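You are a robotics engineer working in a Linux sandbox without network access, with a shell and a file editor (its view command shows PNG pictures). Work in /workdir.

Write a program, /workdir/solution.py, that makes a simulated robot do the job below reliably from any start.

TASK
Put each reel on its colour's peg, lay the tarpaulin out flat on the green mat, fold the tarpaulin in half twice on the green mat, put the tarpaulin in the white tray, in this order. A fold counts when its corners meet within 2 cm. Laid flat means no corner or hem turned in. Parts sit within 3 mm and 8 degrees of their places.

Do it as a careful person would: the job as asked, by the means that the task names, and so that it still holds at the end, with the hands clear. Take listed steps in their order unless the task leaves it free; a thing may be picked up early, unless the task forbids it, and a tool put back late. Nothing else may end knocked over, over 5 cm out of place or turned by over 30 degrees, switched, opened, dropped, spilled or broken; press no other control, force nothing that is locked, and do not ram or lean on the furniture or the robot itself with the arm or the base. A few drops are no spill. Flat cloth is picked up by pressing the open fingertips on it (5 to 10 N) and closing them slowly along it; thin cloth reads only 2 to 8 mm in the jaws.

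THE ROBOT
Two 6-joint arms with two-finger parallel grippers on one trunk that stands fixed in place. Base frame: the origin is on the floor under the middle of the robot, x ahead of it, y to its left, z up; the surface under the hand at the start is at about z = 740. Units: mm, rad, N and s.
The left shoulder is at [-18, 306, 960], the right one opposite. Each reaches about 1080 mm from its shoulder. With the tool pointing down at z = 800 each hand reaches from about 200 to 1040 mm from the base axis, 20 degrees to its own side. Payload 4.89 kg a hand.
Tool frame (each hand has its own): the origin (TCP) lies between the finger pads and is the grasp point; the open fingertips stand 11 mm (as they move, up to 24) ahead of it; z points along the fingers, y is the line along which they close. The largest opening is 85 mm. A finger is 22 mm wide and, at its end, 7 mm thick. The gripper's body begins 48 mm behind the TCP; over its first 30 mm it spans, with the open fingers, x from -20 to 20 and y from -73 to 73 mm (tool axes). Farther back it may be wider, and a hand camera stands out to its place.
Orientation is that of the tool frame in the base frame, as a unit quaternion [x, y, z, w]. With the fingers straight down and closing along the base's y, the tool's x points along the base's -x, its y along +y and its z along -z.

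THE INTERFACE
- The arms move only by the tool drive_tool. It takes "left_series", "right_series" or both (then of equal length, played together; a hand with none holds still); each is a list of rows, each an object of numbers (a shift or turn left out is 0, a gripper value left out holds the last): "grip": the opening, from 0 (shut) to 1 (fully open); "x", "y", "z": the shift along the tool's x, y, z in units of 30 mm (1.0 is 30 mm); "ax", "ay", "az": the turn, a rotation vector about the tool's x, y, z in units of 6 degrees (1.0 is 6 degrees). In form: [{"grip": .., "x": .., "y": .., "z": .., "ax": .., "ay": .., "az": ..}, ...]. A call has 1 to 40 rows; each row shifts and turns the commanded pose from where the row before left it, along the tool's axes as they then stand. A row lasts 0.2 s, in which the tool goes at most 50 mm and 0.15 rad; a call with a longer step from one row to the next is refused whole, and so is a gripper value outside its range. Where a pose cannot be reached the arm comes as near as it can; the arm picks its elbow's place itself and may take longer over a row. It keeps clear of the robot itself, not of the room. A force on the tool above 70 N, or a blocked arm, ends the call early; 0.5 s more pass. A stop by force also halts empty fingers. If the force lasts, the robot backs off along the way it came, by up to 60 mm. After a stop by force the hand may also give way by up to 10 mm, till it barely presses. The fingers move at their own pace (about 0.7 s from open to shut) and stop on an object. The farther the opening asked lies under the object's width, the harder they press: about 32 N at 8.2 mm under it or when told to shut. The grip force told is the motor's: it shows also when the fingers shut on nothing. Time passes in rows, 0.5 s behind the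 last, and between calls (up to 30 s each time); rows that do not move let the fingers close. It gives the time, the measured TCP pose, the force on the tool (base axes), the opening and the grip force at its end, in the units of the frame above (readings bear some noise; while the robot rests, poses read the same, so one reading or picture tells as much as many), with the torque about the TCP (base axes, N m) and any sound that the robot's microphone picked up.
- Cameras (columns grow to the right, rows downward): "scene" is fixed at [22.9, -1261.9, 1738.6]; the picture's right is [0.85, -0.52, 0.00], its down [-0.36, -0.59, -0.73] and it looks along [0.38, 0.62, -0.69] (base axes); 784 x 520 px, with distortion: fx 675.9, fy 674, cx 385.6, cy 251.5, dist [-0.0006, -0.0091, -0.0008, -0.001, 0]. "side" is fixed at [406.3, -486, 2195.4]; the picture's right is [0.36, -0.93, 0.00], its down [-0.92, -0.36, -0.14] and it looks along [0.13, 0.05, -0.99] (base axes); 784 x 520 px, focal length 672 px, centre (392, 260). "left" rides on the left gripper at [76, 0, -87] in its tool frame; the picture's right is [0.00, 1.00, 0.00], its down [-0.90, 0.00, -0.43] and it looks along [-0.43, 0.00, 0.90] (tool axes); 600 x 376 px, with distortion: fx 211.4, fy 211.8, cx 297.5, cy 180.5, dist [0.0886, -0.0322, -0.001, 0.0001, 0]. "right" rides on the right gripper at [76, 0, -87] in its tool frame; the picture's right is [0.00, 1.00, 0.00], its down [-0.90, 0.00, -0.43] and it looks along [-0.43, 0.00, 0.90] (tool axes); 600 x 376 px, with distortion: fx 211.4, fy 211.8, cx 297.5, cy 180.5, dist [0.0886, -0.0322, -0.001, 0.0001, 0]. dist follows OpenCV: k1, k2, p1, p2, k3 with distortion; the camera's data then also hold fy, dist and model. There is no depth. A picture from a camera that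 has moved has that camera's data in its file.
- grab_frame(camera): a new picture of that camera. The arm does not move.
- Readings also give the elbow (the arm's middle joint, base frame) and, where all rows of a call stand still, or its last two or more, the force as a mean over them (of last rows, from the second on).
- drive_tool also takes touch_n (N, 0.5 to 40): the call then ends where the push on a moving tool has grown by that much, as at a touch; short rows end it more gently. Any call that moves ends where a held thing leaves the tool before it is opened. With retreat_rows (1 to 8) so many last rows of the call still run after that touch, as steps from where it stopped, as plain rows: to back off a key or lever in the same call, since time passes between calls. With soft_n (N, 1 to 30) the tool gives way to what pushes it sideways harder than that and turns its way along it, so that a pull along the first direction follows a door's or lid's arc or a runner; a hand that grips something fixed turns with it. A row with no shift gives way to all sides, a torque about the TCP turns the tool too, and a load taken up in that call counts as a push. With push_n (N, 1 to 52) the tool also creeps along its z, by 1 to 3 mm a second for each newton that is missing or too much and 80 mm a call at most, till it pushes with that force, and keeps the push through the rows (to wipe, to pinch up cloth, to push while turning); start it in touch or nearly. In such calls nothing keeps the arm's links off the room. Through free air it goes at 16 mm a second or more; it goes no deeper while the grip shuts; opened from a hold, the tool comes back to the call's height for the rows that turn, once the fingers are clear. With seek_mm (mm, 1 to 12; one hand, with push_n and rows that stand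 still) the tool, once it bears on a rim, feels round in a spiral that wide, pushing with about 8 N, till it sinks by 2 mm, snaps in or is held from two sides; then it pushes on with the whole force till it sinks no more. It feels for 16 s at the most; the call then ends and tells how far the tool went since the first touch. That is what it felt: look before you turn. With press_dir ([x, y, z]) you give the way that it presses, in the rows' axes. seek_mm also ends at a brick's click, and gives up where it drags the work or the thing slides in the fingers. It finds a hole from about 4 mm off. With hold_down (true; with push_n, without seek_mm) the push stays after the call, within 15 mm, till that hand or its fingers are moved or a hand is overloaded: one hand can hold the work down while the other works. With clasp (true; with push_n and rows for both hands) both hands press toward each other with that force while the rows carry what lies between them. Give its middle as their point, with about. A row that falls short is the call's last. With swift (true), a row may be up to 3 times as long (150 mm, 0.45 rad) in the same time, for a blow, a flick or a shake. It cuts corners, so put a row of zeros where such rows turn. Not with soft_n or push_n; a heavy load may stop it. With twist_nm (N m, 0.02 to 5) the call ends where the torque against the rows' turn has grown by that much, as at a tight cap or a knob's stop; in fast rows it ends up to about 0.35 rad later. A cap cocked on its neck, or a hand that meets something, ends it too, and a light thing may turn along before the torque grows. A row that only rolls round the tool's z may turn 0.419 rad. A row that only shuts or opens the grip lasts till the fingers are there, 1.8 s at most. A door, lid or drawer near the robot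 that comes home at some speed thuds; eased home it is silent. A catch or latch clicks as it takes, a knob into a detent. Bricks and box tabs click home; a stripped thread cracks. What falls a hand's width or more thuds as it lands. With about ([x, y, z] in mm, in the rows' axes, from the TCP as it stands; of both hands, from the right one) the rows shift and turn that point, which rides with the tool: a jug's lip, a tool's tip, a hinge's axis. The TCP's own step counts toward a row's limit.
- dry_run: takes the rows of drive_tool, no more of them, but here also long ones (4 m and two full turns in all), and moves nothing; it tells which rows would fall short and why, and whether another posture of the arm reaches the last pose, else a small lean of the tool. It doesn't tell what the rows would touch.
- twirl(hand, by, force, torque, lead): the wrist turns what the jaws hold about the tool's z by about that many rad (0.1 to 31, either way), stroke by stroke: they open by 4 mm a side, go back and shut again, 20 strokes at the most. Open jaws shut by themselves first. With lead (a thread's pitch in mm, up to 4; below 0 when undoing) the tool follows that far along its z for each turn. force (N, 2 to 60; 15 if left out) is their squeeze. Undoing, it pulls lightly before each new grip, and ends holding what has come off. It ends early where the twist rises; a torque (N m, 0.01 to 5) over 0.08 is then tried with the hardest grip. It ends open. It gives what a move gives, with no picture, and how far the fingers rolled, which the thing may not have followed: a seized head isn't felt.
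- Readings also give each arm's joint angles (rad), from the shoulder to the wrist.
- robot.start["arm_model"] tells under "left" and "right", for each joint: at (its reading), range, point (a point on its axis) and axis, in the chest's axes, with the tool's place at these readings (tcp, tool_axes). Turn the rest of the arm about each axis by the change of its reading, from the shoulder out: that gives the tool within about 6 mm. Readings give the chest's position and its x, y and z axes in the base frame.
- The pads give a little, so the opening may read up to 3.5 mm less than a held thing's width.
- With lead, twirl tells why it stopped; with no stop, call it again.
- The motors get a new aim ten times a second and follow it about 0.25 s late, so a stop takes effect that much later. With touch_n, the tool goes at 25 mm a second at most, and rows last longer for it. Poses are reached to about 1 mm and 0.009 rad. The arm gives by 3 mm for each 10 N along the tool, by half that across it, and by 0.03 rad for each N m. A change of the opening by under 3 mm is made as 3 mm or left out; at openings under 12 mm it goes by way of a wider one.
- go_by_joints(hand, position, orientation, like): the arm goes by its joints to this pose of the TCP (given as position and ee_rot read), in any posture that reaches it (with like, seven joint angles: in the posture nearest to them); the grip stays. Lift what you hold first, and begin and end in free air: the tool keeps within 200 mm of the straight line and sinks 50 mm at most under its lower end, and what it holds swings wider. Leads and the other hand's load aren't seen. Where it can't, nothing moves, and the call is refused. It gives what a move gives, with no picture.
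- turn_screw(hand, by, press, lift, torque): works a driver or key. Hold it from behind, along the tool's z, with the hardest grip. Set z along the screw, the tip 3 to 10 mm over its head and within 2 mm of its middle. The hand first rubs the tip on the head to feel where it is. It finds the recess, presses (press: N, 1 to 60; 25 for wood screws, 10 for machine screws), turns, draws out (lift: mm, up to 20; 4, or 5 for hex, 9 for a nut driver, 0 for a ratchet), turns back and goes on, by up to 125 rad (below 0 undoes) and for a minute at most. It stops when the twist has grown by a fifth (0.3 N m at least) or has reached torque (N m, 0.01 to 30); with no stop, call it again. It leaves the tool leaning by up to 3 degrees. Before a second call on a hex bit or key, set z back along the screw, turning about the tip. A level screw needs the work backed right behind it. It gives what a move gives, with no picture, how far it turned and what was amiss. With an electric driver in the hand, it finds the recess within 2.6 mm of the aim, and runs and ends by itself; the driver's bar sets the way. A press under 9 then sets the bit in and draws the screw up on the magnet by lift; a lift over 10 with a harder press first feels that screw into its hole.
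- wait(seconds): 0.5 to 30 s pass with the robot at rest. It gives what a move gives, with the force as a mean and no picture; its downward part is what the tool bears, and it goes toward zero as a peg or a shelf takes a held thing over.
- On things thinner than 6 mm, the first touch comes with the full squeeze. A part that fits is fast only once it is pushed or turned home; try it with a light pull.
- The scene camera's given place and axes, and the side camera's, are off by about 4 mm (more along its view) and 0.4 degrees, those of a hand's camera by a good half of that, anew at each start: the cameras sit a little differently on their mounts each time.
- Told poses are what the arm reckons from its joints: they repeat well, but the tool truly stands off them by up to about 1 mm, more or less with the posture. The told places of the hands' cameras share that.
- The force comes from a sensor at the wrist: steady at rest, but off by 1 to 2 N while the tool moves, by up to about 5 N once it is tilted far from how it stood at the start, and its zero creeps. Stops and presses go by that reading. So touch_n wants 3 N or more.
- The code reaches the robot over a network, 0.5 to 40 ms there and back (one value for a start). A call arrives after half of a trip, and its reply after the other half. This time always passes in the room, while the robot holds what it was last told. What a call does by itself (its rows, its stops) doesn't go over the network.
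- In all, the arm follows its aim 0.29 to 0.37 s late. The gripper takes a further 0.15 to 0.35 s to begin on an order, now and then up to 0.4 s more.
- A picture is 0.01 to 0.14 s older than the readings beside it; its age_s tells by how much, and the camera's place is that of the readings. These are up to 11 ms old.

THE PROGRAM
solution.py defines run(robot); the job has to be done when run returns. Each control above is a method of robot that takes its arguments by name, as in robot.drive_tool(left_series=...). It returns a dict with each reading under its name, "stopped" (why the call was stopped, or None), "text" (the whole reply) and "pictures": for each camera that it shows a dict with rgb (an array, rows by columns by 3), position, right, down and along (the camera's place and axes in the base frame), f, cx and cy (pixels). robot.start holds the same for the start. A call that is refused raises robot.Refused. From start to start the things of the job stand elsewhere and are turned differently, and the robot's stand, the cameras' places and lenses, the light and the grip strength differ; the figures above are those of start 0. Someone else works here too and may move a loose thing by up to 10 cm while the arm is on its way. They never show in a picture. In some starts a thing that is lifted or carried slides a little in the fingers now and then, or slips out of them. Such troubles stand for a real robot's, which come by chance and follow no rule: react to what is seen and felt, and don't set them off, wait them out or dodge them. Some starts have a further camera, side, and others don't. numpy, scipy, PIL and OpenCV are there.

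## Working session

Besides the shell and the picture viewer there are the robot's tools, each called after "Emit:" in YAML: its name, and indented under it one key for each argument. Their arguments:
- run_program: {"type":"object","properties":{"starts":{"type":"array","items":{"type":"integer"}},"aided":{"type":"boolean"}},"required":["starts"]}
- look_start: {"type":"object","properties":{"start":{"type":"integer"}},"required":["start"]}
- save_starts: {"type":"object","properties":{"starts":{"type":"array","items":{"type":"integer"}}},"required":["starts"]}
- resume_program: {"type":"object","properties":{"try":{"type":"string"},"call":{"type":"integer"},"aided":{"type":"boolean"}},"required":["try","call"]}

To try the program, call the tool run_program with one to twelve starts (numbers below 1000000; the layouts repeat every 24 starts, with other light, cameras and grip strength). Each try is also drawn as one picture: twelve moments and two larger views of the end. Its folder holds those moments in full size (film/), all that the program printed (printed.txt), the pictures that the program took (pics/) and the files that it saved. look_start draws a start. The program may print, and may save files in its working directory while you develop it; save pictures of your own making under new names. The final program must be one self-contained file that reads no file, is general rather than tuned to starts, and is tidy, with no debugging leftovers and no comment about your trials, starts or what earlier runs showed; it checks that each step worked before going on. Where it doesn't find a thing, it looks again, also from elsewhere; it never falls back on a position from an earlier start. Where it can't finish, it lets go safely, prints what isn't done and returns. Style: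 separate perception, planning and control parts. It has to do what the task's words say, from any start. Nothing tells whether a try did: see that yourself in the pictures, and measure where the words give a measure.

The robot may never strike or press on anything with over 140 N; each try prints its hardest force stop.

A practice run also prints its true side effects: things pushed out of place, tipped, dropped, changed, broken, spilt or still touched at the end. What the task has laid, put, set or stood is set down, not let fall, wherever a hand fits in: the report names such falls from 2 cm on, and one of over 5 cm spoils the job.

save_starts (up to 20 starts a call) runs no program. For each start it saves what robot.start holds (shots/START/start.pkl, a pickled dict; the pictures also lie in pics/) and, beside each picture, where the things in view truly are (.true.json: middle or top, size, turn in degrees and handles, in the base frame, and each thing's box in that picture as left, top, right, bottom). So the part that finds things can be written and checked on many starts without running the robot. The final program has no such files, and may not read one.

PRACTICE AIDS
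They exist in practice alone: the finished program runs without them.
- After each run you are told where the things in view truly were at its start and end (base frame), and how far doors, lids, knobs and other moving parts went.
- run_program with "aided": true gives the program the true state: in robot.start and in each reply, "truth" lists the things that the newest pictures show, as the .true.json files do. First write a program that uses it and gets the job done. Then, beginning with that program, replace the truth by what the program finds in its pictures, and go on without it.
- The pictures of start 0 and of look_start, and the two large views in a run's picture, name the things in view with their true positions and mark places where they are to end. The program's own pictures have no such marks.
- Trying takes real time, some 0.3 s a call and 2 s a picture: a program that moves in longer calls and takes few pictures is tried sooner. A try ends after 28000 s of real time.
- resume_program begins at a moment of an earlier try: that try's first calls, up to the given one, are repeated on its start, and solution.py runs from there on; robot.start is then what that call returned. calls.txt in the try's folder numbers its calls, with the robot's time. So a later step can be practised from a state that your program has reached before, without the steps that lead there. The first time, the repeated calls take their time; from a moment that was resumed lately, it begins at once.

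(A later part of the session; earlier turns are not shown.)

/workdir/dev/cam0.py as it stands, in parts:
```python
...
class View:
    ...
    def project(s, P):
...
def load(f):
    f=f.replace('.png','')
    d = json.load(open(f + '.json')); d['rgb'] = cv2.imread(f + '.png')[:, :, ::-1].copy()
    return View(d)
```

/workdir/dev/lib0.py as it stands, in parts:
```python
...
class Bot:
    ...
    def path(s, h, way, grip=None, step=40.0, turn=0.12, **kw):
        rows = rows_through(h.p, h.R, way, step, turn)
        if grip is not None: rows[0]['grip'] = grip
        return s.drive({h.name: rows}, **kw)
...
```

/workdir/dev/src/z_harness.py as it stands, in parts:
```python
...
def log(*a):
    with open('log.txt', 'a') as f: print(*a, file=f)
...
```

```bash
cd /workdir; for s in 0 1 3 4 7 11 14 18; do echo == $s; grep -E "TARP|PRINT|TAUT|CRASH|LAYOUT|SLIDE|PINCH|SHEET" runs/014_start$s/log.txt | grep -v "pinched\|hang\|down" | cut -c1-215; done
```

```text
== 0
LAYOUT 0 {'TWO_STEP': True, 'CENTRE_WEIGHT': 60, 'TENSION': 2.5, 'LAY_LEAN': 0.5, 'FOLD_OPENINGS': (50.0, 50.0)} 16:23:25
SLIDE right [ 822.1 -284.1  761. ] [ 604.4 -509.5  761. ] [[ 668.5 -446.3] 44.5 [270. 360.]]
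SHEET 0 [[ 674.8 -447.2] 43.6 [265.2 352.1]] exp [[ 668.5 -446.3] 44.5 [270. 360.]] [[701, -664], [894, -482], [650, -232], [453, -410]] fill 1.022
TARP f0 [[898, -482, 741], [650, -230, 743], [452, -411, 744], [704, -668, 741]] top 745.0 open 1.0 {} MAX 0
SLIDE right [ 674.8 -447.2  761. ] [ 636.7 -442.8  761. ] [[ 636.7 -442.8] -45.0 [265.2 352.1]]
SHEET 0 [[ 647.4 -439.9] -82.7 [250.6 262.8]] exp [[ 636.7 -442.8] -45.0 [265.2 352.1]] [[497, -321], [536, -587], [795, -541], [761, -311]] fill 1.021
TARP f0 [[801, -542, 741], [764, -309, 743], [497, -321, 744], [536, -590, 743]] top 778.0 open 0.74 {} MAX 0
SLIDE right [ 647.4 -439.9  761. ] [ 636.7 -442.8  761. ] [[ 636.7 -442.8] -45.0 [250.6 262.8]]
SHEET 0 [[ 649.1 -436.7] -70.6 [267.6 264.2]] exp [[ 636.7 -442.8] -45.0 [250.6 262.8]] [[474, -340], [574, -618], [816, -507], [733, -282]] fill 1.032
TARP f0 [[820, -507, 743], [735, -280, 743], [473, -340, 744], [575, -620, 743]] top 765.0 open 0.79 {} MAX 0
SLIDE right [ 649.1 -436.7  761. ] [ 636.7 -442.8  761. ] [[ 636.7 -442.8] -45.0 [267.6 264.2]]
SHEET 0 [[ 643.8 -441.4] -62.0 [269.  263.1]] exp [[ 636.7 -442.8] -45.0 [267.6 264.2]] [[455, -372], [597, -629], [821, -488], [701, -276]] fill 1.028
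TARP f0 [[825, -486, 743], [704, -274, 743], [455, -371, 744], [598, -632, 743]] top 765.0 open 0.79 {} MAX 0
SLIDE right [ 643.8 -441.4  761. ] [ 636.7 -442.8  761. ] [[ 636.7 -442.8] -45.0 [269.  263.1]]
SHEET 0 [[ 645.7 -437.2] -56.7 [268.7 259.3]] exp [[ 636.7 -442.8] -45.0 [269.  263.1]] [[454, -381], [618, -632], [824, -465], [687, -271]] fill 1.048
TARP f0 [[827, -463, 743], [689, -270, 743], [450, -374, 744], [619, -635, 743]] top 769.0 open 0.79 {} MAX 0
PRINT Stopped: it does not lie on the mat.
PRINT Not done: laying the tarpaulin out; the first fold; the second fold; the tarpaulin in the tray.
== 1
LAYOUT 1 {'TWO_STEP': False, 'CENTRE_WEIGHT': 60, 'TENSION': 2.5, 'LAY_LEAN': 0.5, 'FOLD_OPENINGS': (50.0, 50.0)} 16:22:33
SLIDE left [668.3 436.5 761. ] [663.5 252.5 761. ] [[753.5 185. ] 0.0 [270. 360.]]
SHEET 0 [[734.5 317.4] -17.7 [287.6 207.2]] exp [[753.5 185. ] 0.0 [270. 360.]] [[578, 292], [830, 145], [912, 400], [618, 434]] fill 1.127
TARP f0 [[920, 398, 743], [617, 436, 741], [577, 297, 745], [834, 143, 743]] top 775.0 open 0.72 {} MAX 0
SLIDE left [763.7 246.6 761. ] [802.9 126.4 761. ] [[753.5 185. ] 0.0 [287.6 207.2]]
SHEET 0 [[761.8 205.5] -5.9 [270.7 229.3]] exp [[753.5 185. ] 0.0 [287.6 207.2]] [[613, 128], [896, 54], [896, 320], [643, 319]] fill 1.141
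TARP f0 [[898, 323, 743], [643, 322, 743], [581, 165, 744], [900, 53, 743]] top 766.0 open 0.75 {} MAX 0
PINCH True {'left': (array([874.6, 198.3]), -4, array([0., 0.]), 2.9, array([ 1.2, -0.1, -0.6])), 'right': (array([649.1, 212.8]), -4, array([ 3., -0.]), 6.4, array([ 4.5, -0.2,  4.6]))} dir -93.7 [-98.1  49.5]
TAUT 7.000000000000001 [-0.5 -0.8 -0.4] [ 0.1 -0.5 -0.6]
SHEET 1 [[760.8 190.5] -91.4 [ 99.3 329.6]] exp [[760.7 188.4] -93.7 [114.6 270. ]] [[591, 240], [601, 145], [914, 137], [937, 240]] fill 1.118
TARP f1 [[944, 241, 741], [596, 248, 743], [577, 229, 742], [910, 209, 743]] top 780.0 open 0.4 {'03': [34, 32, -2], '12': [19, 19, 1]} MAX 46.7
SLIDE left [760.8 190.5 761. ] [693.5 185.  761. ] [[693.5 185. ] -180.0 [ 99.3 329.6]]
PRINT Stopped: the tarpaulin was not found.
PRINT Not done: the second fold; the tarpaulin in the tray.
== 3
LAYOUT 3 {'TWO_STEP': True, 'CENTRE_WEIGHT': 60, 'TENSION': 1.0, 'LAY_LEAN': 0.5, 'FOLD_OPENINGS': (50.0, 50.0)} 16:22:33
SLIDE left [814.5 487.8 761. ] [871.1 170.7 761. ] [[735. 259.] 90.7 [270. 360.]]
SHEET 0 [[773.1 292.9] 72.3 [259.5 349.6]] exp [[735. 259.] 90.7 [270. 360.]] [[900, 121], [981, 365], [650, 467], [562, 220]] fill 1.042
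TARP f0 [[986, 367, 741], [647, 471, 741], [559, 220, 744], [904, 120, 741]] top 748.0 open 1.0 {} MAX 0
SLIDE left [773.1 292.9 761. ] [710. 239. 761.] [[710. 239.] 0.0 [259.5 349.6]]
SHEET 0 [[729.3 262.7] 42.7 [259.1 259.6]] exp [[710. 239.] 0.0 [259.5 349.6]] [[737, 64], [899, 272], [751, 428], [530, 287]] fill 1.045
TARP f0 [[902, 275, 741], [754, 431, 743], [528, 288, 744], [738, 62, 743]] top 775.0 open 0.76 {} MAX 0
SLIDE left [729.3 262.7 761. ] [710. 239. 761.] [[710. 239.] 0.0 [259.1 259.6]]
SHEET 0 [[715.6 243. ] 24.6 [252.8 236.6]] exp [[710. 239.] 0.0 [259.1 259.6]] [[664, 61], [871, 213], [792, 373], [535, 326]] fill 1.069
TARP f0 [[874, 214, 743], [797, 374, 743], [534, 328, 744], [664, 59, 743]] top 781.0 open 0.7 {} MAX 0
SLIDE left [715.6 243.  761. ] [710. 239. 761.] [[710. 239.] 0.0 [252.8 236.6]]
SHEET 0 [[705.6 237.6] 10.2 [253.  231.1]] exp [[710. 239.] 0.0 [252.8 236.6]] [[610, 77], [847, 171], [814, 344], [551, 358]] fill 1.072
TARP f0 [[850, 172, 743], [817, 345, 743], [549, 360, 744], [609, 76, 743]] top 781.0 open 0.68 {} MAX 0
PINCH True {'left': (array([807.9, 258.3]), 11, array([0., 0.]), 2.1, array([ 0.5, -0.4,  0.1])), 'right': (array([603.3, 216.9]), 11, array([1., 0.]), 8.0, array([2. , 0.2, 1.5]))} dir -78.6 [-98.4  50.1]
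TAUT 7.000000000000001 [-0.5  0.4  0.2] [ 0.9 -0.5  0. ]
SHEET 1 [[698.2 221.9] -104.9 [157.  226.4]] exp [[709.  220.6] -78.6 [115.5 252.8]] [[600, 335], [574, 155], [770, 141], [849, 257]] fill 1.123
TARP f1 [[771, 139, 743], [836, 260, 743], [599, 337, 744], [527, 241, 744]] top 778.0 open 0.44 {} MAX 0
PINCH True {'left': (array([718. , 274.9]), -107, array([0., 0.]), 5.5, array([ 0.8, -0.5, -0.2])), 'right': (array([684.3, 167.1]), 73, array([0., 1.]), 2.9, array([0.8, 1.1, 0.9]))} dir 162.7 [-103.5   59.5]
TAUT 2.9999999999999996 [-0.6 -1.1 -0.5] [1.3 1.1 0.6]
SHEET 2 [[691.1 231.3] 161.4 [122.4 171.9]] exp [[682.5 226.8] 162.7 [130.  156.9]] [[769, 289], [653, 341], [619, 175], [723, 120]] fill 1.103
TARP f2 [[690, 152, 766], [770, 291, 743], [756, 301, 743], [704, 160, 743]] top 781.0 open 0.25 {'03': [-14, -8, 23], '12': [14, -10, 0]} MAX 28.1
SLIDE left [691.1 231.3 761. ] [753.3 110.2 761. ] [[753.3 110.2] 270.1 [122.4 171.9]]
SHEET 2 [[752.8 106.3] -90.1 [121.4 174.7]] exp [[753.3 110.2] 270.1 [122.4 171.9]] [[667, 165], [664, 35], [829, 57], [851, 168]] fill 1.157
TARP f2 [[826, 136, 767], [666, 167, 743], [668, 159, 743], [812, 171, 743]] top 773.0 open 0.27 {'03': [14, -35, 24], '12': [-2, 8, 0]} MAX 44.7
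PINCH True {'right': (array([752.7,  63.3]), 0, array([0., 0.]), 6.1, array([0.5, 0.4, 1.3]))} dir -89.8 [191.7 191.7]
SHEET 2 [[756.7 -71.1] -93.7 [115.4 172.5]] exp [[753.3 -93.6] -90.1 [121.4 174.7]] [[671, -12], [670, -127], [827, -129], [859, -16]] fill 1.293
TARP f2 [[827, -55, 762], [684, -29, 747], [668, -10, 746], [781, 46, 765]] top 784.0 open 0.27 {'12': [16, -19, 1]} MAX 24.9
PRINT Done.
== 4
LAYOUT 4 {'TWO_STEP': False, 'CENTRE_WEIGHT': 60, 'TENSION': 2.5, 'LAY_LEAN': 0.5, 'FOLD_OPENINGS': (50.0, 50.0), 'UNPINCH': True, 'CARRY_LEAN': 0.0} 16:22:29
SLIDE left [780.1 515.8 761. ] [616.1 220.4 761. ] [[706.8 286.9] -0.6 [270. 360.]]
SHEET 0 [[669.9 292.4] 20.1 [266.3 334.4]] exp [[706.8 286.9] -0.6 [270. 360.]] [[601, 104], [861, 169], [731, 500], [486, 396]] fill 0.995
TARP f0 [[863, 169, 743], [730, 505, 742], [483, 398, 742], [600, 104, 743]] top 768.0 open 0.95 {} MAX 0
SLIDE left [669.9 292.4 761. ] [706.8 286.9 761. ] [[706.8 286.9] -0.6 [266.3 334.4]]
SHEET 0 [[695.  279.4] 11.5 [265.6 327.1]] exp [[706.8 286.9] -0.6 [266.3 334.4]] [[598, 112], [865, 129], [787, 475], [530, 402]] fill 0.995
TARP f0 [[867, 128, 743], [786, 481, 743], [527, 404, 744], [596, 111, 743]] top 776.0 open 0.93 {} MAX 0
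SLIDE left [695.  279.4 761. ] [706.8 286.9 761. ] [[706.8 286.9] -0.6 [265.6 327.1]]
SHEET 0 [[698.  280.3] 9.0 [263.4 314.3]] exp [[706.8 286.9] -0.6 [265.6 327.1]] [[593, 129], [860, 122], [797, 472], [542, 398]] fill 1.006
TARP f0 [[862, 122, 743], [798, 477, 743], [539, 400, 743], [591, 130, 743]] top 778.0 open 0.9 {} MAX 0
SLIDE left [698.  280.3 761. ] [706.8 286.9 761. ] [[706.8 286.9] -0.6 [263.4 314.3]]
SHEET 0 [[701.8 282.5] 7.4 [260.7 304. ]] exp [[706.8 286.9] -0.6 [263.4 314.3]] [[592, 145], [858, 120], [805, 471], [552, 394]] fill 1.019
TARP f0 [[859, 119, 743], [806, 476, 743], [549, 397, 743], [589, 146, 743]] top 764.0 open 0.88 {} MAX 0
PINCH False {'left': (array([808.6, 299.2]), 9, array([0., 0.]), 2.6, array([ 0.6, -0.6,  0.2])), 'right': (array([594.9, 265.8]), 9, array([4., 1.]), 0.0, array([5. , 1.5, 2.8]))} dir -81.1 [-111.2   73.8]
SHEET 0 [[714.1 287.9] 8.1 [264.8 298.9]] exp [[701.8 282.5] 7.4 [260.7 304. ]] [[605, 141], [872, 140], [819, 465], [560, 405]] fill 1.006
TARP f0 [[874, 139, 743], [820, 469, 743], [558, 407, 743], [603, 141, 743]] top 766.0 open 0.85 {} MAX 0
PINCH False {'left': (array([822.8, 306.2]), 10, array([0., 0.]), 2.6, array([ 0.9, -0.3, -0. ])), 'right': (array([605.4, 269.7]), 10, array([4., 1.]), 0.0, array([5.6, 1.3, 4.3]))} dir -80.4 [-110.3   72.1]
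SHEET 0 [[720.1 287.7] 4.9 [266.8 302. ]] exp [[714.1 287.9] 8.1 [264.8 298.9]] [[603, 142], [872, 134], [835, 455], [571, 420]] fill 0.998
TARP f0 [[873, 134, 743], [834, 460, 743], [568, 422, 744], [602, 141, 743]] top 765.0 open 0.86 {} MAX 0
SLIDE left [720.1 287.7 761. ] [706.8 286.9 761. ] [[706.8 286.9] -0.6 [266.8 302. ]]
SHEET 0 [[715.9 289.6] 4.0 [266.4 305.5]] exp [[706.8 286.9] -0.6 [266.8 302. ]] [[597, 142], [865, 133], [833, 456], [569, 427]] fill 0.995
TARP f0 [[866, 131, 743], [834, 460, 743], [566, 429, 743], [595, 142, 743]] top 767.0 open 0.87 {} MAX 0
PINCH False {'left': (array([826.4, 300.5]), 6, array([0., 0.]), 7.6, array([0.8, 0.1, 0.2])), 'right': (array([605.5, 278.7]), 6, array([4., 0.]), 0.0, array([4.6, 1.8, 3.9]))} dir -84.4 [-80.9 104.9]
SHEET 0 [[724.6 294. ] 4.2 [266.8 298.8]] exp [[715.9 289.6] 4.0 [266.4 305.5]] [[606, 142], [874, 148], [842, 451], [577, 434]] fill 0.999
TARP f0 [[875, 147, 743], [844, 455, 743], [575, 437, 744], [604, 142, 743]] top 770.0 open 0.85 {} MAX 0
PRINT Stopped: the hands got no hold of the tarpaulin.
PRINT Not done: the first fold; the second fold; the tarpaulin in the tray.
== 7
LAYOUT 7 {'TWO_STEP': True, 'CENTRE_WEIGHT': 60, 'TENSION': 2.5, 'LAY_LEAN': 0.0, 'FOLD_OPENINGS': (50.0, 50.0), 'UNPINCH': True, 'CARRY_LEAN': 0.0} 16:22:34
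SLIDE left [660.8 424.7 761. ] [652.2 109.  761. ] [[783. 205.] 92.6 [270. 360.]]
SHEET 0 [[733.  244.9] 113.3 [263.9 349.6]] exp [[783. 205.] 92.6 [270. 360.]] [[944, 194], [841, 439], [526, 295], [621, 51]] fill 1.032
TARP f0 [[843, 444, 741], [523, 297, 731], [619, 51, 744], [947, 196, 743]] top 751.0 open 1.0 {} MAX 0
SLIDE left [733.  244.9 761. ] [758. 185. 761.] [[758. 185.] 180.0 [263.9 349.6]]
PRINT Stopped: the tarpaulin was not found.
PRINT Not done: laying the tarpaulin out; the first fold; the second fold; the tarpaulin in the tray.
== 11
LAYOUT 11 {'TWO_STEP': False, 'CENTRE_WEIGHT': 60, 'TENSION': 2.5, 'LAY_LEAN': 0.25, 'FOLD_OPENINGS': (50.0, 60.0), 'CARRY_INSET': 10.0} 16:23:19
PRINT black reel, once more: it does not stand where it was seen
PRINT Stopped: no hand can bring the tarpaulin to a good place.
PRINT Not done: laying the tarpaulin out; the first fold; the second fold; the tarpaulin in the tray.
== 14
LAYOUT 14 {'TWO_STEP': True, 'CENTRE_WEIGHT': 60, 'TENSION': 1.0, 'LAY_LEAN': 0.5, 'FOLD_OPENINGS': (50.0, 60.0), 'CARRY_INSET': 10.0} 16:22:34
SLIDE left [592.  385.7 761. ] [651.4  64.3 761. ] [[583.5 154. ] 90.3 [270. 360.]]
SHEET 0 [[593.  163.9] 81.2 [264.5 351. ]] exp [[583.5 154. ] 90.3 [270. 360.]] [[747, 9], [787, 269], [443, 320], [395, 58]] fill 1.030
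TARP f0 [[791, 270, 741], [441, 322, 743], [393, 57, 744], [749, 8, 741]] top 746.0 open 1.0 {} MAX 0
SLIDE left [593.  163.9 761. ] [558.5 134.  761. ] [[558.5 134. ] 0.0 [264.5 351. ]]
SHEET 0 [[564.7 142.4] -38.4 [251.9 263.5]] exp [[558.5 134. ] 0.0 [264.5 351. ]] [[374, 121], [586, -39], [745, 172], [553, 314]] fill 1.007
TARP f0 [[748, 175, 741], [555, 318, 743], [373, 121, 746], [587, -41, 743]] top 776.0 open 0.72 {} MAX 0
SLIDE left [564.7 142.4 761. ] [558.5 134.  761. ] [[558.5 134. ] 0.0 [251.9 263.5]]
SHEET 0 [[558.2 135.4] -14.7 [260.6 264.9]] exp [[558.5 134. ] 0.0 [251.9 263.5]] [[390, 38], [651, -21], [720, 234], [472, 290]] fill 1.009
TARP f0 [[722, 238, 743], [471, 294, 743], [390, 38, 744], [652, -23, 743]] top 771.0 open 0.75 {} MAX 0
SLIDE left [558.2 135.4 761. ] [558.5 134.  761. ] [[558.5 134. ] 0.0 [260.6 264.9]]
SHEET 0 [[557.7 137.3] -7.3 [262.5 265.6]] exp [[558.5 134. ] 0.0 [260.6 264.9]] [[404, 20], [669, -7], [707, 257], [450, 280]] fill 1.003
TARP f0 [[709, 259, 743], [450, 282, 743], [403, 18, 744], [671, -8, 743]] top 768.0 open 0.75 {} MAX 0
PINCH True {'left': (array([665.2, 120. ]), -9, array([0., 0.]), 2.1, array([ 0.7, -0.8,  0.4])), 'right': (array([450.1, 154.7]), -9, array([ 1., -0.]), 2.4, array([0.8, 1.6, 0.8]))} dir -99.2 [-104.5   61.3]
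TAUT 7.0 [-1.1 -0.1 -0.9] [ 0.3 -0.1 -0.4]
SHEET 1 [[554.6 122.1] -99.6 [114.8 332.5]] exp [[554.5 117.7] -99.2 [132.8 261.9]] [[385, 200], [396, 97], [692, 34], [745, 157]] fill 1.074
TARP f1 [[750, 158, 741], [432, 199, 756], [380, 199, 744], [699, 155, 743]] top 780.0 open 0.45 {'03': [51, 3, -2], '12': [52, 0, 12]} MAX 53.4
PINCH True {'left': (array([562.6, 156.7]), -97, array([-0., -1.]), 28.3, array([1.3, 0.2, 0.6])), 'right': (array([554.1,  86.6]), 83, array([0., 2.]), 29.0, array([2.7, 1.5, 1.3]))} dir 173.1 [-121.5   88. ]
TAUT 7.000000000000001 [-0.9 -0.2 -0.8] [ 0.2  0.4 -0.8]
PRINT Stopped: the tarpaulin was not found.
PRINT Not done: the second fold; the tarpaulin in the tray.
== 18
LAYOUT 18 {'TWO_STEP': False, 'CENTRE_WEIGHT': 60, 'TENSION': 2.5, 'LAY_LEAN': 0.5, 'FOLD_OPENINGS': (50.0, 60.0), 'CARRY_HEIGHT': 12.0} 16:23:24
SLIDE left [886.9 351.4 761. ] [617.   2. 761.] [[707. 137.] 0.0 [270. 360.]]
SHEET 0 [[696.  133.3] 5.4 [264.2 353. ]] exp [[707. 137.] 0.0 [270. 360.]] [[584, -51], [848, -34], [808, 318], [544, 299]] fill 1.022
TARP f0 [[849, -36, 743], [809, 321, 743], [542, 301, 744], [582, -53, 743]] top 747.0 open 1.0 {} MAX 0
PINCH True {'left': (array([805.2, 145.8]), 7, array([1., 0.]), 6.8, array([ 1.9, -0. ,  0.8])), 'right': (array([586.7, 120.8]), 7, array([2., 0.]), 2.4, array([3.6, 0.3, 1.3]))} dir -83.5 [-119.8   89.7]
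TAUT 5.0 [-2.5 -0.6  0.1] [ 3.1 -0.2 -0.8]
SHEET 1 [[700.8 121.3] -87.1 [182.4 267.5]] exp [[699. 107.] -83.5 [176.5 264. ]] [[566, 208], [569, 17], [838, 43], [830, 216]] fill 1.045
TARP f1 [[821, 221, 743], [831, 219, 743], [563, 211, 743], [555, 176, 743]] top 757.0 open 0.55 {'01': [-10, 2, 0], '23': [8, 35, 0]} MAX 35.9
PINCH True {'left': (array([698.7, 190.4]), -88, array([0., 0.]), 3.6, array([ 1. , -1.2, -0.2])), 'right': (array([702.8,  52.1]), 92, array([0., 0.]), 5.2, array([ 0.3,  0.7, -0.8]))} dir -178.3 [-104.4   56.1]
TAUT 0.9999999999999999 [-0.2 -3.2 -1.1] [0.2 2.8 0. ]
SHEET 2 [[685.9 119. ] -178.7 [123.2 194.7]] exp [[680.9 120.7] -178.3 [132.5 182.4]] [[746, 219], [617, 214], [632, 26], [749, 18]] fill 1.097
TARP f2 [[748, 217, 744], [748, 219, 746], [744, 209, 743], [739, 159, 743]] top 761.0 open 0.29 {'01': [0, -2, -2], '02': [4, 8, 1], '03': [9, 58, 1], '12': [4, 10, 3], '13': [9, 60, 3], '23': [5, 50, 0]} MAX 60.7
SLIDE left [685.9 119.  761. ] [751.9   8.6 761. ] [[751.9   8.6] -90.1 [123.2 194.7]]
SHEET 2 [[752.9   9.9] -89.4 [124.4 195.4]] exp [[751.9   8.6] -90.1 [123.2 194.7]] [[653, 72], [657, -58], [846, -46], [855, 72]] fill 1.098
TARP f2 [[655, 74, 745], [652, 73, 746], [662, 70, 743], [717, 73, 743]] top 761.0 open 0.3 {'01': [3, 1, -1], '02': [-7, 4, 2], '03': [-62, 1, 2], '12': [-10, 3, 3], '13': [-65, 0, 3], '23': [-55, -3, 0]} MAX 65.1
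PINCH True {'right': (array([753.3, -27.6]), 1, array([0., 0.]), 3.6, array([ 1.6,  0.5, -1.9]))} dir -90.4 [203.9 203.9]
SHEET 2 [[ 759.4 -180.9] -90.8 [131.  187.5]] exp [[ 751.9 -195.3] -89.4 [124.4 195.4]] [[667, -113], [665, -256], [843, -237], [863, -118]] fill 1.078
TARP f2 [[657, -131, 748], [659, -139, 749], [665, -111, 746], [710, -113, 747]] top 769.0 open 0.28 {'01': [-2, 8, -1], '02': [-8, -20, 2], '03': [-53, -18, 1], '12': [-6, -28, 3], '13': [-51, -26, 2], '23': [-45, 
PRINT Done.
```

```bash
cd /workdir; cat dev/mo.py; ls runs/014_start14 runs/014_start14/pics | head -80; cat dev/crop.py
```

```text
import sys,cv2,numpy as np,glob,os
# usage: mo.py out cols scale files...
out,cols,sc=sys.argv[1],int(sys.argv[2]),float(sys.argv[3])
ims=[]
for f in sys.argv[4:]:
    im=cv2.imread(f); im=cv2.resize(im,None,fx=sc,fy=sc,interpolation=cv2.INTER_AREA if sc<1 else cv2.INTER_CUBIC)
    cv2.putText(im,os.path.basename(f)[:-4],(4,16),0,0.55,(0,255,255),1); ims.append(im)
H=max(i.shape[0] for i in ims);W=max(i.shape[1] for i in ims)
rows=-(-len(ims)//cols)
o=np.zeros((H*rows,W*cols,3),np.uint8)
for k,i in enumerate(ims): o[k//cols*H:k//cols*H+i.shape[0],k%cols*W:k%cols*W+i.shape[1]]=i
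cv2.imwrite(out,o,[1,92] if out.endswith('jpg') else [])
runs/014_start14:
calls.txt
film
film.png
log.txt
pics
printed.txt
solution.py

runs/014_start14/pics:
000_left.json
000_left.png
000_right.json
000_right.png
000_scene.json
000_scene.png
000_side.json
000_side.png
003_left.json
003_left.png
007_left.json
007_left.png
010_left.json
010_left.png
012_left.json
012_left.png
015_left.json
015_left.png
017_left.json
017_left.png
026_left.json
026_left.png
033_left.json
033_left.png
035_left.json
035_left.png
043_left.json
043_left.png
050_left.json
050_left.png
052_left.json
052_left.png
060_left.json
060_left.png
067_left.json
067_left.png
069_left.json
069_left.png
077_left.json
077_left.png
084_left.json
084_left.png
086_left.json
086_left.png
095_left.json
095_left.png
104_left.json
104_left.png
106_left.json
106_left.png
109_left.json
109_left.png
111_left.json
111_left.png
119_left.json
119_left.png
122_left.json
122_left.png
124_left.json
124_left.png
126_left.json
126_left.png
134_left.json
134_left.png
141_scene.json
141_scene.png
152_left.json
152_left.png
153_right.json
153_right.png
import sys,glob,os,cv2,numpy as np
sys.path.insert(0,'/workdir/dev')
from cam0 import load
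# crop.py run cols size x y [names]: hand pictures whole; fixed cameras cropped round the point
r=sorted(glob.glob(f'/workdir/runs/{sys.argv[1]}*'))[-1]; cols=int(sys.argv[2]); W=int(sys.argv[3]); P=np.array([float(sys.argv[4]),float(sys.argv[5]),770])
fs=sorted(glob.glob(r+'/pics/*.png'))
if len(sys.argv)>6:
    lo,hi=map(int,sys.argv[6].split('-')); fs=[f for f in fs if lo<=int(os.path.basename(f).split('_')[0])<=hi]
if len(sys.argv)>7: fs=[f for f in fs if any(k in os.path.basename(f) for k in sys.argv[7].split(','))]
H=W*3//4; ims=[]
for f in fs:
    v=load(f); im=v.rgb[:,:,::-1]
    if 'sce' in f or 'side' in f:
        u=v.project(P[None])[0]; s=v.fx/np.linalg.norm(v.c-P)*620/W
    else: u=np.array([300,188]); s=500/W
    im=cv2.warpAffine(im,np.array([[s,0,u[0]-s*W/2],[0,s,u[1]-s*H/2]]),(W,H),flags=cv2.WARP_INVERSE_MAP|cv2.INTER_CUBIC)
    im=cv2.convertScaleAbs(im,alpha=1.4)
    cv2.putText(im,os.path.basename(f)[:-4],(4,16),0,0.5,(0,255,255),1); ims.append(im)
while len(ims)%cols: ims.append(np.zeros_like(ims[0]))
cv2.imwrite('/workdir/dev/o.jpg',np.vstack([np.hstack(ims[i:i+cols]) for i in range(0,len(ims),cols)]),[1,90])
```

View /workdir/runs/014_start14/film.png

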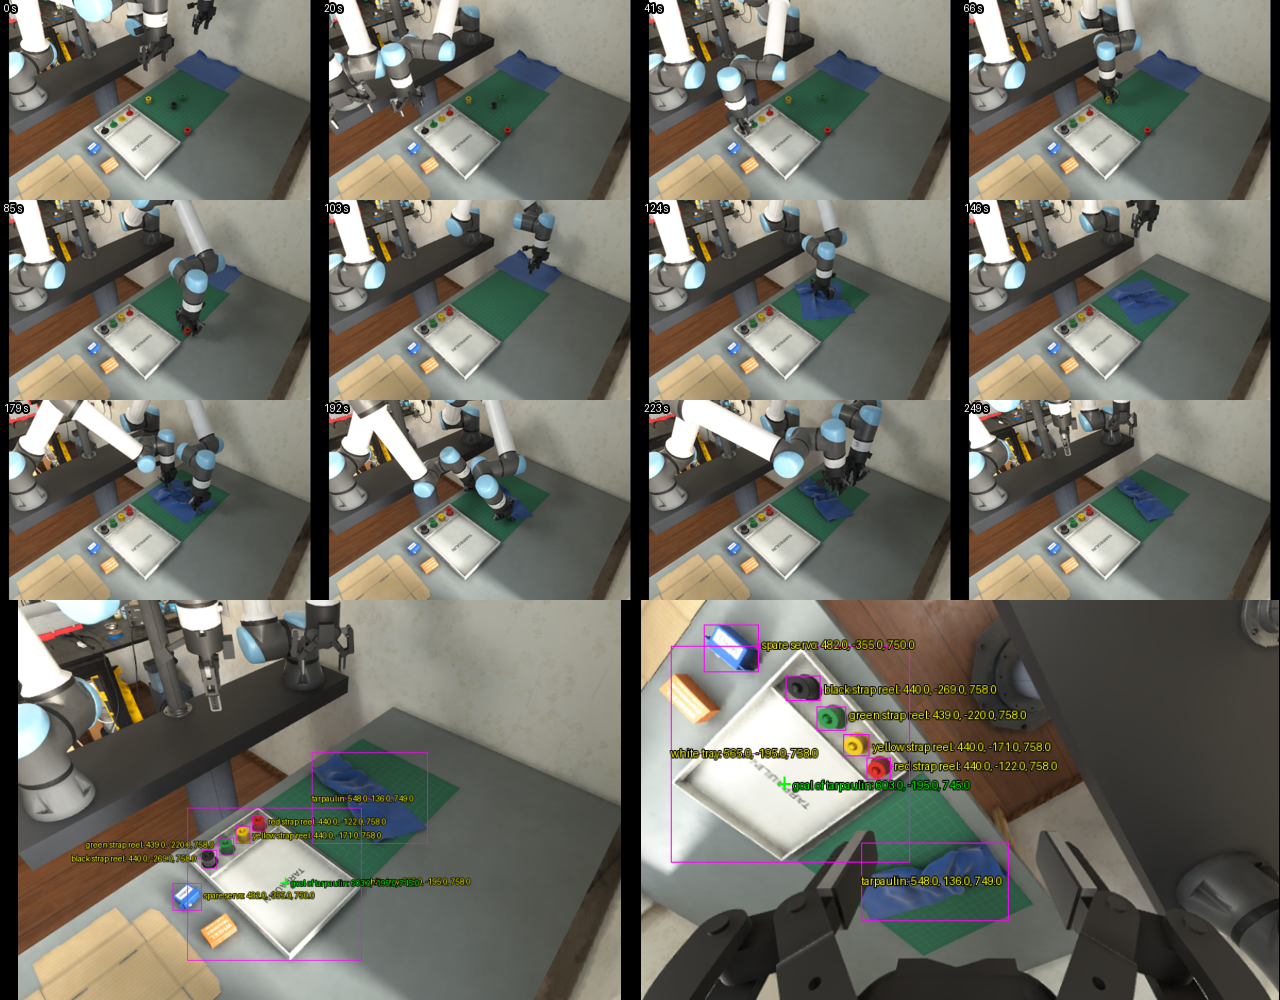

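```bash
cd /workdir; cat > dev/sheets.py <<'E'
import sys,re,glob,os,cv2,numpy as np,json
sys.path.insert(0,'/workdir/dev')
from cam0 import load
# sheets.py cols px run_start:idx,idx ...   top views of the pictures taken for SHEET lines
cols,W=int(sys.argv[1]),int(sys.argv[2]); ims=[]
for spec in sys.argv[3:]:
    name,_,idx=spec.partition(':'); r,s=name.split('_'); d=f'/workdir/runs/{int(r):03d}_start{s}'
    last=None; L=[]
    for l in open(d+'/log.txt'):
        m=re.match(r'\s+#(\d+) grab (\w+)',l)
        if m: last=(int(m[1]),m[2])
        m=re.match(r'SHEET \S+ \[\[\s*([-\d.]+)\s+([-\d.]+)',l)
        if m: L.append((last,float(m[1]),float(m[2])))
    fs=sorted(glob.glob(d+'/pics/*.png'))
    first=min([int(os.path.basename(f)[:3]) for f in fs if not os.path.basename(f).startswith('000')]+[999])
    off=0
    grabs=[int(m[1]) for m in (re.match(r'\s+#(\d+) grab',l) for l in open(d+'/log.txt')) if m]
    if grabs and not os.path.exists(glob.glob(d+f'/pics/{grabs[-1]:03d}_*.png')[0] if glob.glob(d+f'/pics/{grabs[-1]:03d}_*.png') else '/x'):
        off=max(int(os.path.basename(f)[:3]) for f in fs)-grabs[-1]
    for i in ([int(k) for k in idx.split(',')] if idx else range(len(L))):
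        if i>=len(L): continue
        (n,cam),x,y=L[i]; v=load(f'{d}/pics/{n+off:03d}_{cam}.png')
        S=float(os.environ.get('S',480)); g=(np.arange(W)-W/2)*S/W
        P=np.stack(np.broadcast_arrays(x-g[:,None],y-g[None,:],744.),-1)
        u=v.project(P.reshape(-1,3)).reshape(W,W,2).astype(np.float32)
        im=cv2.remap(np.ascontiguousarray(v.rgb[:,:,::-1]),u,None,cv2.INTER_CUBIC)
        im=cv2.convertScaleAbs(im,alpha=1.6)
        cv2.putText(im,f'{name}:{i} #{n}',(4,16),0,0.5,(0,255,255),1); ims.append(im)
while len(ims)%cols: ims.append(np.zeros_like(ims[0]))
cv2.imwrite('/workdir/dev/o.jpg',np.vstack([np.hstack(ims[i:i+cols]) for i in range(0,len(ims),cols)]),[1,88])
E
python3 dev/sheets.py 4 330 14_18 14_4:0 14_1:0 14_14:0,1 14_7:0 14_3:0 14_0:0
```

```text
Traceback (most recent call last):
  File "/workdir/dev/sheets.py", line 22, in <module>
    (n,cam),x,y=L[i]; v=load(f'{d}/pics/{n+off:03d}_{cam}.png')
                        ~~~~^^^^^^^^^^^^^^^^^^^^^^^^^^^^^^^^^^^
  File "/workdir/dev/cam0.py", line 39, in load
    d = json.load(open(f + '.json')); d['rgb'] = cv2.imread(f + '.png')[:, :, ::-1].copy()
                  ~~~~^^^^^^^^^^^^^
FileNotFoundError: [Errno 2] No such file or directory: '/workdir/runs/014_start18/pics/119_left.json'
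```

View /workdir/dev/o.jpg

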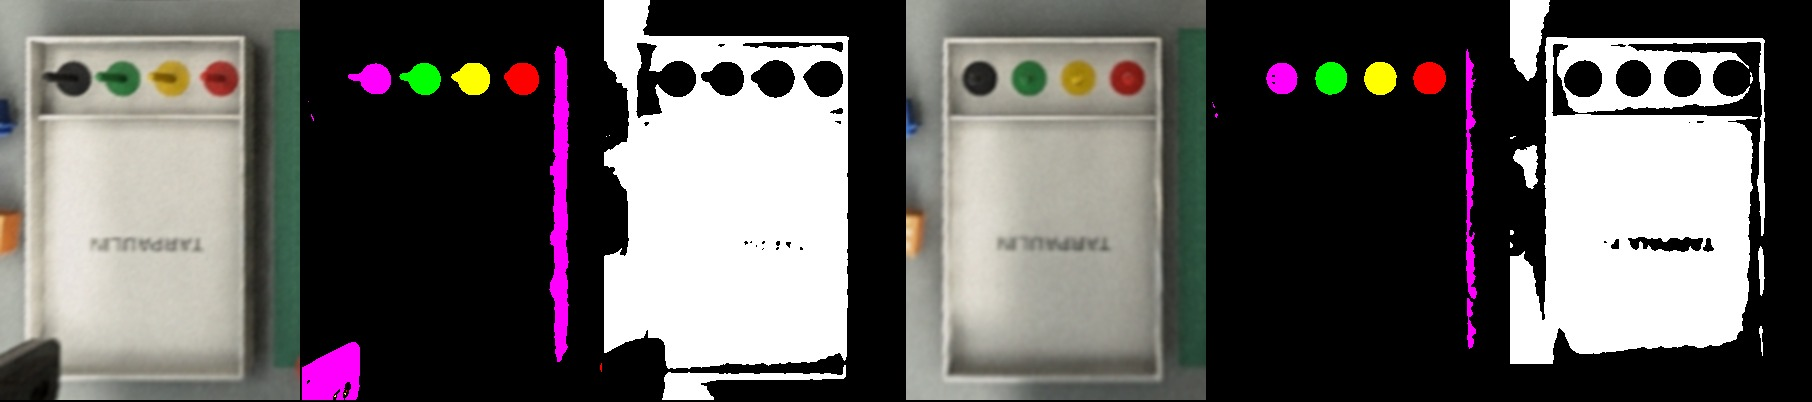

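```bash
cd /workdir; grep grab runs/014_start18/log.txt | tr -d '\n' | tr -s ' '; echo; ls runs/014_start18/pics/*.png | xargs -n1 basename | tr '\n' ' '; echo; tail -30 runs/014_start18/calls.txt | cut -c1-100 | head -8
```

```text
 #3 grab left #6 grab left #8 grab left #10 grab left #12 grab left #14 grab left #20 grab left #27 grab left #30 grab right #32 grab right #34 grab right #36 grab right #38 grab right #44 grab right #50 grab right #53 grab left #60 grab left #66 grab left #68 grab left #74 grab left #80 grab left #82 grab left #89 grab left #91 grab left #96 grab scene #104 grab left #105 grab right #106 grab scene #108 grab scene #113 grab left #118 grab scene #122 grab left #123 grab right #124 grab scene #126 grab scene #131 grab left #133 grab left #140 grab left #146 grab scene #148 grab side #153 grab left
000_left.png 000_right.png 000_scene.png 000_side.png 003_left.png 007_left.png 010_left.png 012_left.png 015_left.png 018_left.png 025_left.png 034_left.png 038_right.png 041_right.png 043_right.png 046_right.png 048_right.png 056_right.png 063_right.png 067_left.png 076_left.png 083_left.png 085_left.png 093_left.png 100_left.png 102_left.png 111_left.png 113_left.png 120_scene.png 129_left.png 130_right.png 131_scene.png 133_scene.png 138_left.png 144_scene.png 148_left.png 149_right.png 150_scene.png 152_scene.png 157_left.png 160_left.png 168_left.png 174_scene.png 176_side.png 181_left.png 
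126 228.3 s grab_frame
127 229.8 s drive_tool
128 231.6 s drive_tool
129 234.7 s drive_tool
130 237.8 s drive_tool
131 237.9 s grab_frame
132 240.4 s drive_tool
133 240.5 s grab_frame
```

```bash
cd /workdir; cat > dev/sheets.py <<'E'
import sys,re,glob,os,cv2,numpy as np,json
sys.path.insert(0,'/workdir/dev')
from cam0 import load
# sheets.py cols px run_start:idx,idx ...   top views of the pictures taken for SHEET lines
cols,W=int(sys.argv[1]),int(sys.argv[2]); ims=[]
for spec in sys.argv[3:]:
    name,_,idx=spec.partition(':'); r,s=name.split('_'); d=f'/workdir/runs/{int(r):03d}_start{s}'
    n=0; L=[]
    for l in open(d+'/log.txt'):
        if re.match(r'\s+#(\d+) grab (\w+)',l): n+=1
        m=re.match(r'SHEET \S+ \[\[\s*([-\d.]+)\s+([-\d.]+)',l)
        if m: L.append((n,float(m[1]),float(m[2])))
    fs=sorted(glob.glob(d+'/pics/*.png'),key=lambda f:int(os.path.basename(f).split('_')[0]))[-n:]
    for i in ([int(k) for k in idx.split(',')] if idx else range(len(L))):
        if i>=len(L): continue
        k,x,y=L[i]; v=load(fs[k-1])
        S=float(os.environ.get('S',480)); g=(np.arange(W)-W/2)*S/W
        P=np.stack(np.broadcast_arrays(x-g[:,None],y-g[None,:],744.),-1)
        u=v.project(P.reshape(-1,3)).reshape(W,W,2).astype(np.float32)
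        im=cv2.remap(np.ascontiguousarray(v.rgb[:,:,::-1]),u,None,cv2.INTER_CUBIC)
        im=cv2.convertScaleAbs(im,alpha=1.6)
        cv2.putText(im,f'{name}:{i%len(L)} {os.path.basename(fs[k-1])[:-4]}',(4,16),0,0.5,(0,255,255),1); ims.append(im)
while len(ims)%cols: ims.append(np.zeros_like(ims[0]))
cv2.imwrite('/workdir/dev/o.jpg',np.vstack([np.hstack(ims[i:i+cols]) for i in range(0,len(ims),cols)]),[1,88])
E
python3 dev/sheets.py 4 330 14_18 14_4:0 14_1:0 14_14:0,1 14_7:0 14_3:0 14_0:0
```

```text
(no output)
```

View /workdir/dev/o.jpg

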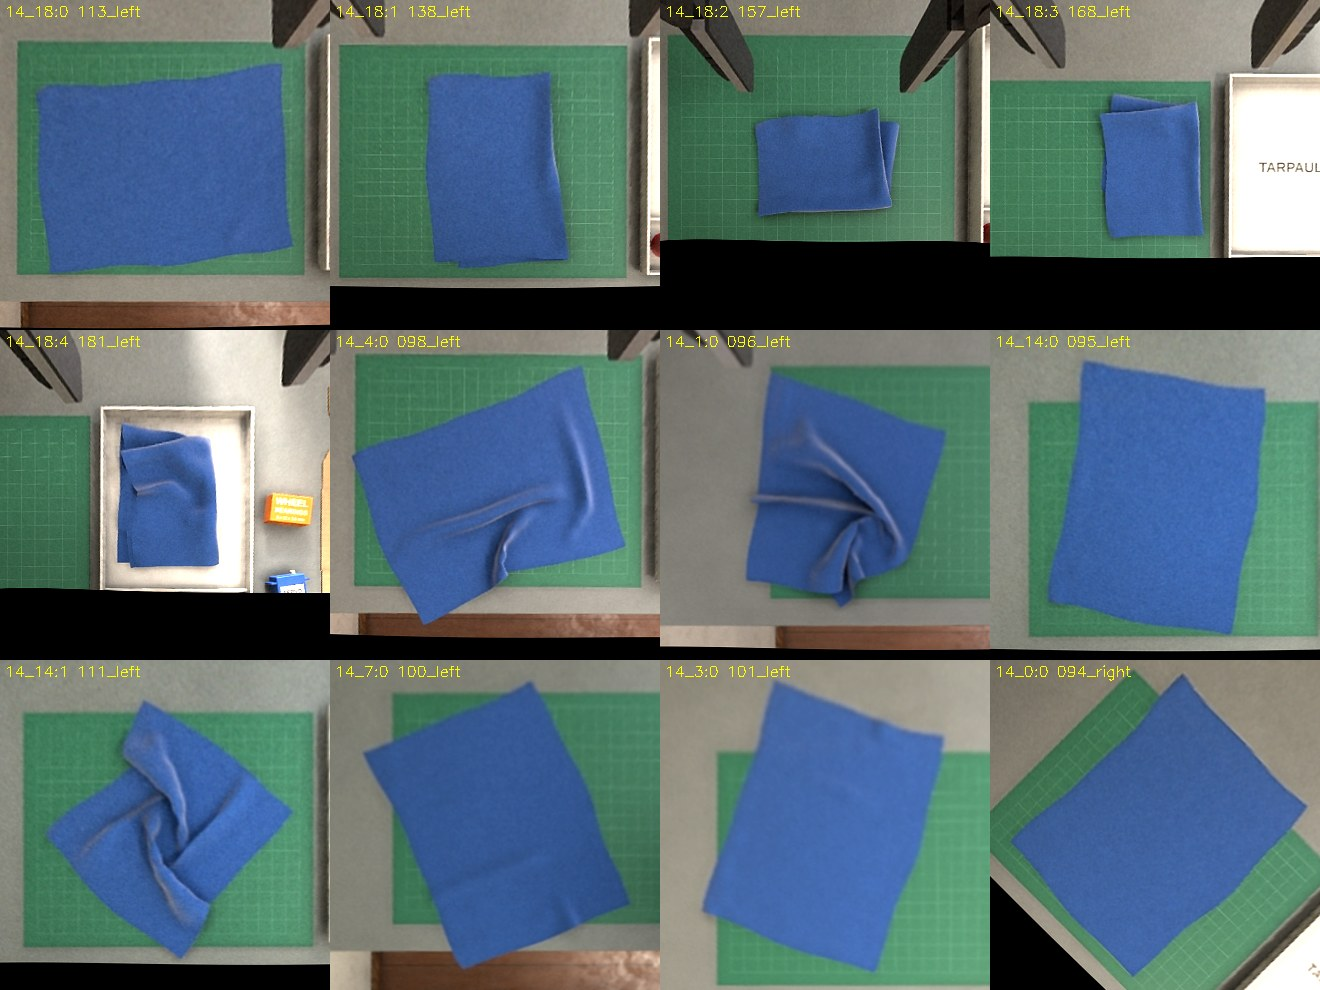

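```bash
cd /workdir; awk '/^SHEET 0/{f=1} f' runs/014_start18/log.txt | cut -c1-230 | head -48
```

```text
SHEET 0 [[696.  133.3] 5.4 [264.2 353. ]] exp [[707. 137.] 0.0 [270. 360.]] [[584, -51], [848, -34], [808, 318], [544, 299]] fill 1.022
TARP f0 [[849, -36, 743], [809, 321, 743], [542, 301, 744], [582, -53, 743]] top 747.0 open 1.0 {} MAX 0
  #92 t172.3 r312 18 rows {} ('l', [803.8, 144.1, 828.1], [0.5, 0.1, -0.2], 50.4) ('r', [582.7, 119.9, 828.1], [0.1, -0.5, -0.5], 50.4) 
  #93 t173.7 r315 3 rows {} ('l', [803.5, 145.9, 769.7], [0.7, -0.3, 0.4], 50.4) ('r', [583.2, 119.9, 770.9], [1.1, -0.4, -0.2], 50.4) 
  #94 t175.0 r319 3 rows {'push_n': 7.0} ('l', [804.6, 145.7, 764.9], [-0.8, 0.4, 7.7], 50.8) ('r', [584.9, 120.6, 764.7], [-0.8, -0.5, 4.8], 50.8) 
  #95 t184.3 r366 9 rows {'push_n': 7.0} ('l', [804.5, 145.5, 768.1], [0.4, 0.9, 6.8], 6.8) ('r', [585.4, 120.4, 768.1], [1.1, -1.2, 6.6], 2.4) 
PINCH True {'left': (array([805.2, 145.8]), 7, array([1., 0.]), 6.8, array([ 1.9, -0. ,  0.8])), 'right': (array([586.7, 120.8]), 7, array([2., 0.]), 2.4, array([3.6, 0.3, 1.3]))} dir -83.5 [-119.8   89.7]
  #96 grab scene
TARP pinched [[847, -19, 743], [815, 294, 743], [548, 279, 744], [577, -30, 743]] top 764.0 open 0.89 {} MAX 0
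  #97 t186.4 r379 3 rows {} ('l', [804.4, 145.7, 813.2], [0.0, -0.5, -0.8], 2.4) ('r', [584.3, 120.5, 812.4], [0.1, -0.2, -1.1], 2.4) 
  #98 t187.3 r382 1 rows {} ('l', [805.5, 145.8, 813.2], [0.4, -0.4, -0.7], 2.4) ('r', [583.4, 120.3, 812.2], [0.5, -0.4, -0.9], 2.4) 
  #99 t188.3 r386 1 rows {} ('l', [806.2, 146.3, 813.3], [0.0, -0.4, -0.3], 2.4) ('r', [582.4, 120.3, 812.3], [0.6, 0.1, -1.3], 2.4) 
  #100 t189.2 r389 1 rows {} ('l', [807.3, 145.6, 813.1], [-0.2, -0.4, -0.5], 2.4) ('r', [581.7, 119.6, 813.3], [0.9, -0.2, -0.7], 2.4) 
  #101 t190.1 r392 1 rows {} ('l', [808.0, 145.7, 813.4], [-1.2, -0.4, 0.0], 2.4) ('r', [580.6, 120.9, 812.3], [1.8, -0.4, -0.8], 2.4) 
  #102 t191.1 r396 1 rows {} ('l', [809.2, 147.0, 812.9], [-2.5, -0.6, 0.1], 2.4) ('r', [579.2, 120.0, 812.4], [3.1, -0.2, -0.8], 2.4) 
TAUT 5.0 [-2.5 -0.6  0.1] [ 3.1 -0.2 -0.8]
  #103 t194.6 r410 14 rows {} ('l', [795.3, 264.7, 930.5], [-2.4, -0.2, -0.9], 2.4) ('r', [566.4, 238.4, 929.3], [2.8, -0.3, -0.8], 2.4) 
  #104 grab left
  #105 grab right
  #106 grab scene
TARP hang [[815, 244, 743], [819, 267, 745], [558, 214, 743], [547, 230, 755]] top 920.0 open 0.11 {'01': [-4, -23, -2], '23': [11, -16, -12]} MAX 23.4
  #107 t199.0 r433 18 rows {} ('l', [821.6, 45.3, 771.0], [-0.6, -1.0, 0.3], 2.4) ('r', [592.5, 19.8, 771.5], [2.3, -0.7, -0.2], 2.4) 
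  #108 grab scene
TARP down [[820, 222, 743], [830, 220, 743], [562, 211, 743], [554, 176, 743]] top 763.0 open 0.55 {'01': [-10, 2, 0], '23': [8, 35, 0]} MAX 35.9
  #109 t200.6 r441 1 rows {} ('l', [822.1, 44.8, 771.7], [1.1, -0.7, 2.5], 26.4) ('r', [591.7, 19.9, 771.8], [0.9, -0.7, 0.9], 26.0) 
  #110 t202.3 r445 5 rows {} ('l', [818.3, 11.1, 832.0], [0.2, -1.5, -0.2], 26.4) ('r', [581.6, -15.5, 830.2], [1.1, -1.5, -1.3], 26.4) 
  #111 t204.9 r448 9 rows {} ('r', [383.2, -169.2, 1039.0], [-0.1, 0.4, -0.3], 85.2) 
  #112 t207.4 r450 9 rows {} ('l', [698.5, 107.5, 1064.5], [-0.3, -0.4, -0.3], 84.8) 
  #113 grab left
SHEET 1 [[700.8 121.3] -87.1 [182.4 267.5]] exp [[699. 107.] -83.5 [176.5 264. ]] [[566, 208], [569, 17], [838, 43], [830, 216]] fill 1.045
TARP f1 [[821, 221, 743], [831, 219, 743], [563, 211, 743], [555, 176, 743]] top 757.0 open 0.55 {'01': [-10, 2, 0], '23': [8, 35, 0]} MAX 35.9
  #114 t210.6 r455 12 rows {} ('l', [698.7, 191.0, 825.6], [0.1, -0.1, 0.0], 60.0) ('r', [702.9, 51.7, 824.5], [-0.2, -0.6, 0.7], 60.4) 
  #115 t211.9 r460 3 rows {} ('l', [699.3, 190.1, 768.0], [0.2, -0.5, 0.0], 60.0) ('r', [702.8, 51.6, 769.2], [-0.3, 0.3, 1.4], 60.4) 
  #116 t213.4 r465 3 rows {'push_n': 7.0} ('l', [699.3, 189.7, 762.8], [-0.4, 0.3, 6.3], 60.4) ('r', [702.6, 51.8, 765.1], [0.0, -0.3, 0.7], 60.4) 
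  #117 t219.5 r499 9 rows {'push_n': 7.0} ('l', [699.6, 189.2, 768.2], [0.1, -2.0, 6.1], 3.6) ('r', [703.0, 52.7, 767.6], [0.4, 1.7, 7.2], 5.2) 
PINCH True {'left': (array([698.7, 190.4]), -88, array([0., 0.]), 3.6, array([ 1. , -1.2, -0.2])), 'right': (array([702.8,  52.1]), 92, array([0., 0.]), 5.2, array([ 0.3,  0.7, -0.8]))} dir -178.3 [-104.4   56.1]
  #118 grab scene
TARP pinched [[794, 226, 743], [798, 226, 743], [594, 210, 743], [582, 174, 743]] top 768.0 open 0.44 {'01': [-4, 0, 0], '23': [12, 36, 0]} MAX 37.9
  #119 t220.7 r509 2 rows {} ('l', [698.2, 189.5, 799.3], [-0.1, -1.6, -1.0], 3.6) ('r', [702.6, 52.5, 798.4], [0.3, 1.4, 0.0], 4.8) 
  #120 t221.6 r514 1 rows {} ('l', [698.9, 190.2, 799.3], [-0.2, -3.2, -1.1], 3.6) ('r', [703.0, 52.1, 798.7], [0.2, 2.8, 0.0], 4.8) 
TAUT 0.9999999999999999 [-0.2 -3.2 -1.1] [0.2 2.8 0. ]
  #121 t224.5 r531 11 rows {} ('l', [803.6, 193.1, 883.1], [0.1, -3.3, -1.0], 3.6) ('r', [808.0, 55.0, 882.3], [-0.5, 3.0, 0.5], 4.8) 
  #122 grab left
  #123 grab right
  #124 grab scene
TARP hang [[798, 221, 755], [823, 222, 758], [795, 212, 752], [777, 172, 743]] top 883.0 open 0.09 {'01': [-25, -1, -3], '02': [3, 9, 3], '03': [21, 49, 12], '12': [28, 10, 6], '13': [46, 50, 15], '23': [18, 40, 9]} MAX 69.6
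  #125 t228.3 r557 14 rows {} ('l', [632.5, 188.8, 772.6], [1.7, -3.9, 1.5], 3.6) ('r', [635.6, 49.4, 773.6], [1.0, 2.6, 0.4], 4.0) 
  #126 grab scene
```

```bash
cd /workdir; P=runs/014_start18/pics; python3 - <<'E'
import sys,cv2,numpy as np
sys.path.insert(0,'dev')
from cam0 import load
ims=[]
for n in ['120_scene','129_left','130_right','131_scene','133_scene','144_scene','148_left','149_right','150_scene']:
    v=load(f'runs/014_start18/pics/{n}.png'); im=v.rgb[:,:,::-1]; W,H=440,330
    if 'sce' in n: P=np.array([700,110,790.]); u=v.project(P[None])[0]; s=v.fx/np.linalg.norm(v.c-P)*560/W
    else: u=np.array([300,188]); s=500/W
    im=cv2.warpAffine(im,np.array([[s,0,u[0]-s*W/2],[0,s,u[1]-s*H/2]]),(W,H),flags=cv2.WARP_INVERSE_MAP|cv2.INTER_CUBIC)
    im=cv2.convertScaleAbs(im,alpha=1.4); cv2.putText(im,n,(4,16),0,0.5,(0,255,255),1); ims.append(im)
cv2.imwrite('dev/o.jpg',np.vstack([np.hstack(ims[i:i+3]) for i in range(0,9,3)]))
E
```

```text
(no output)
```

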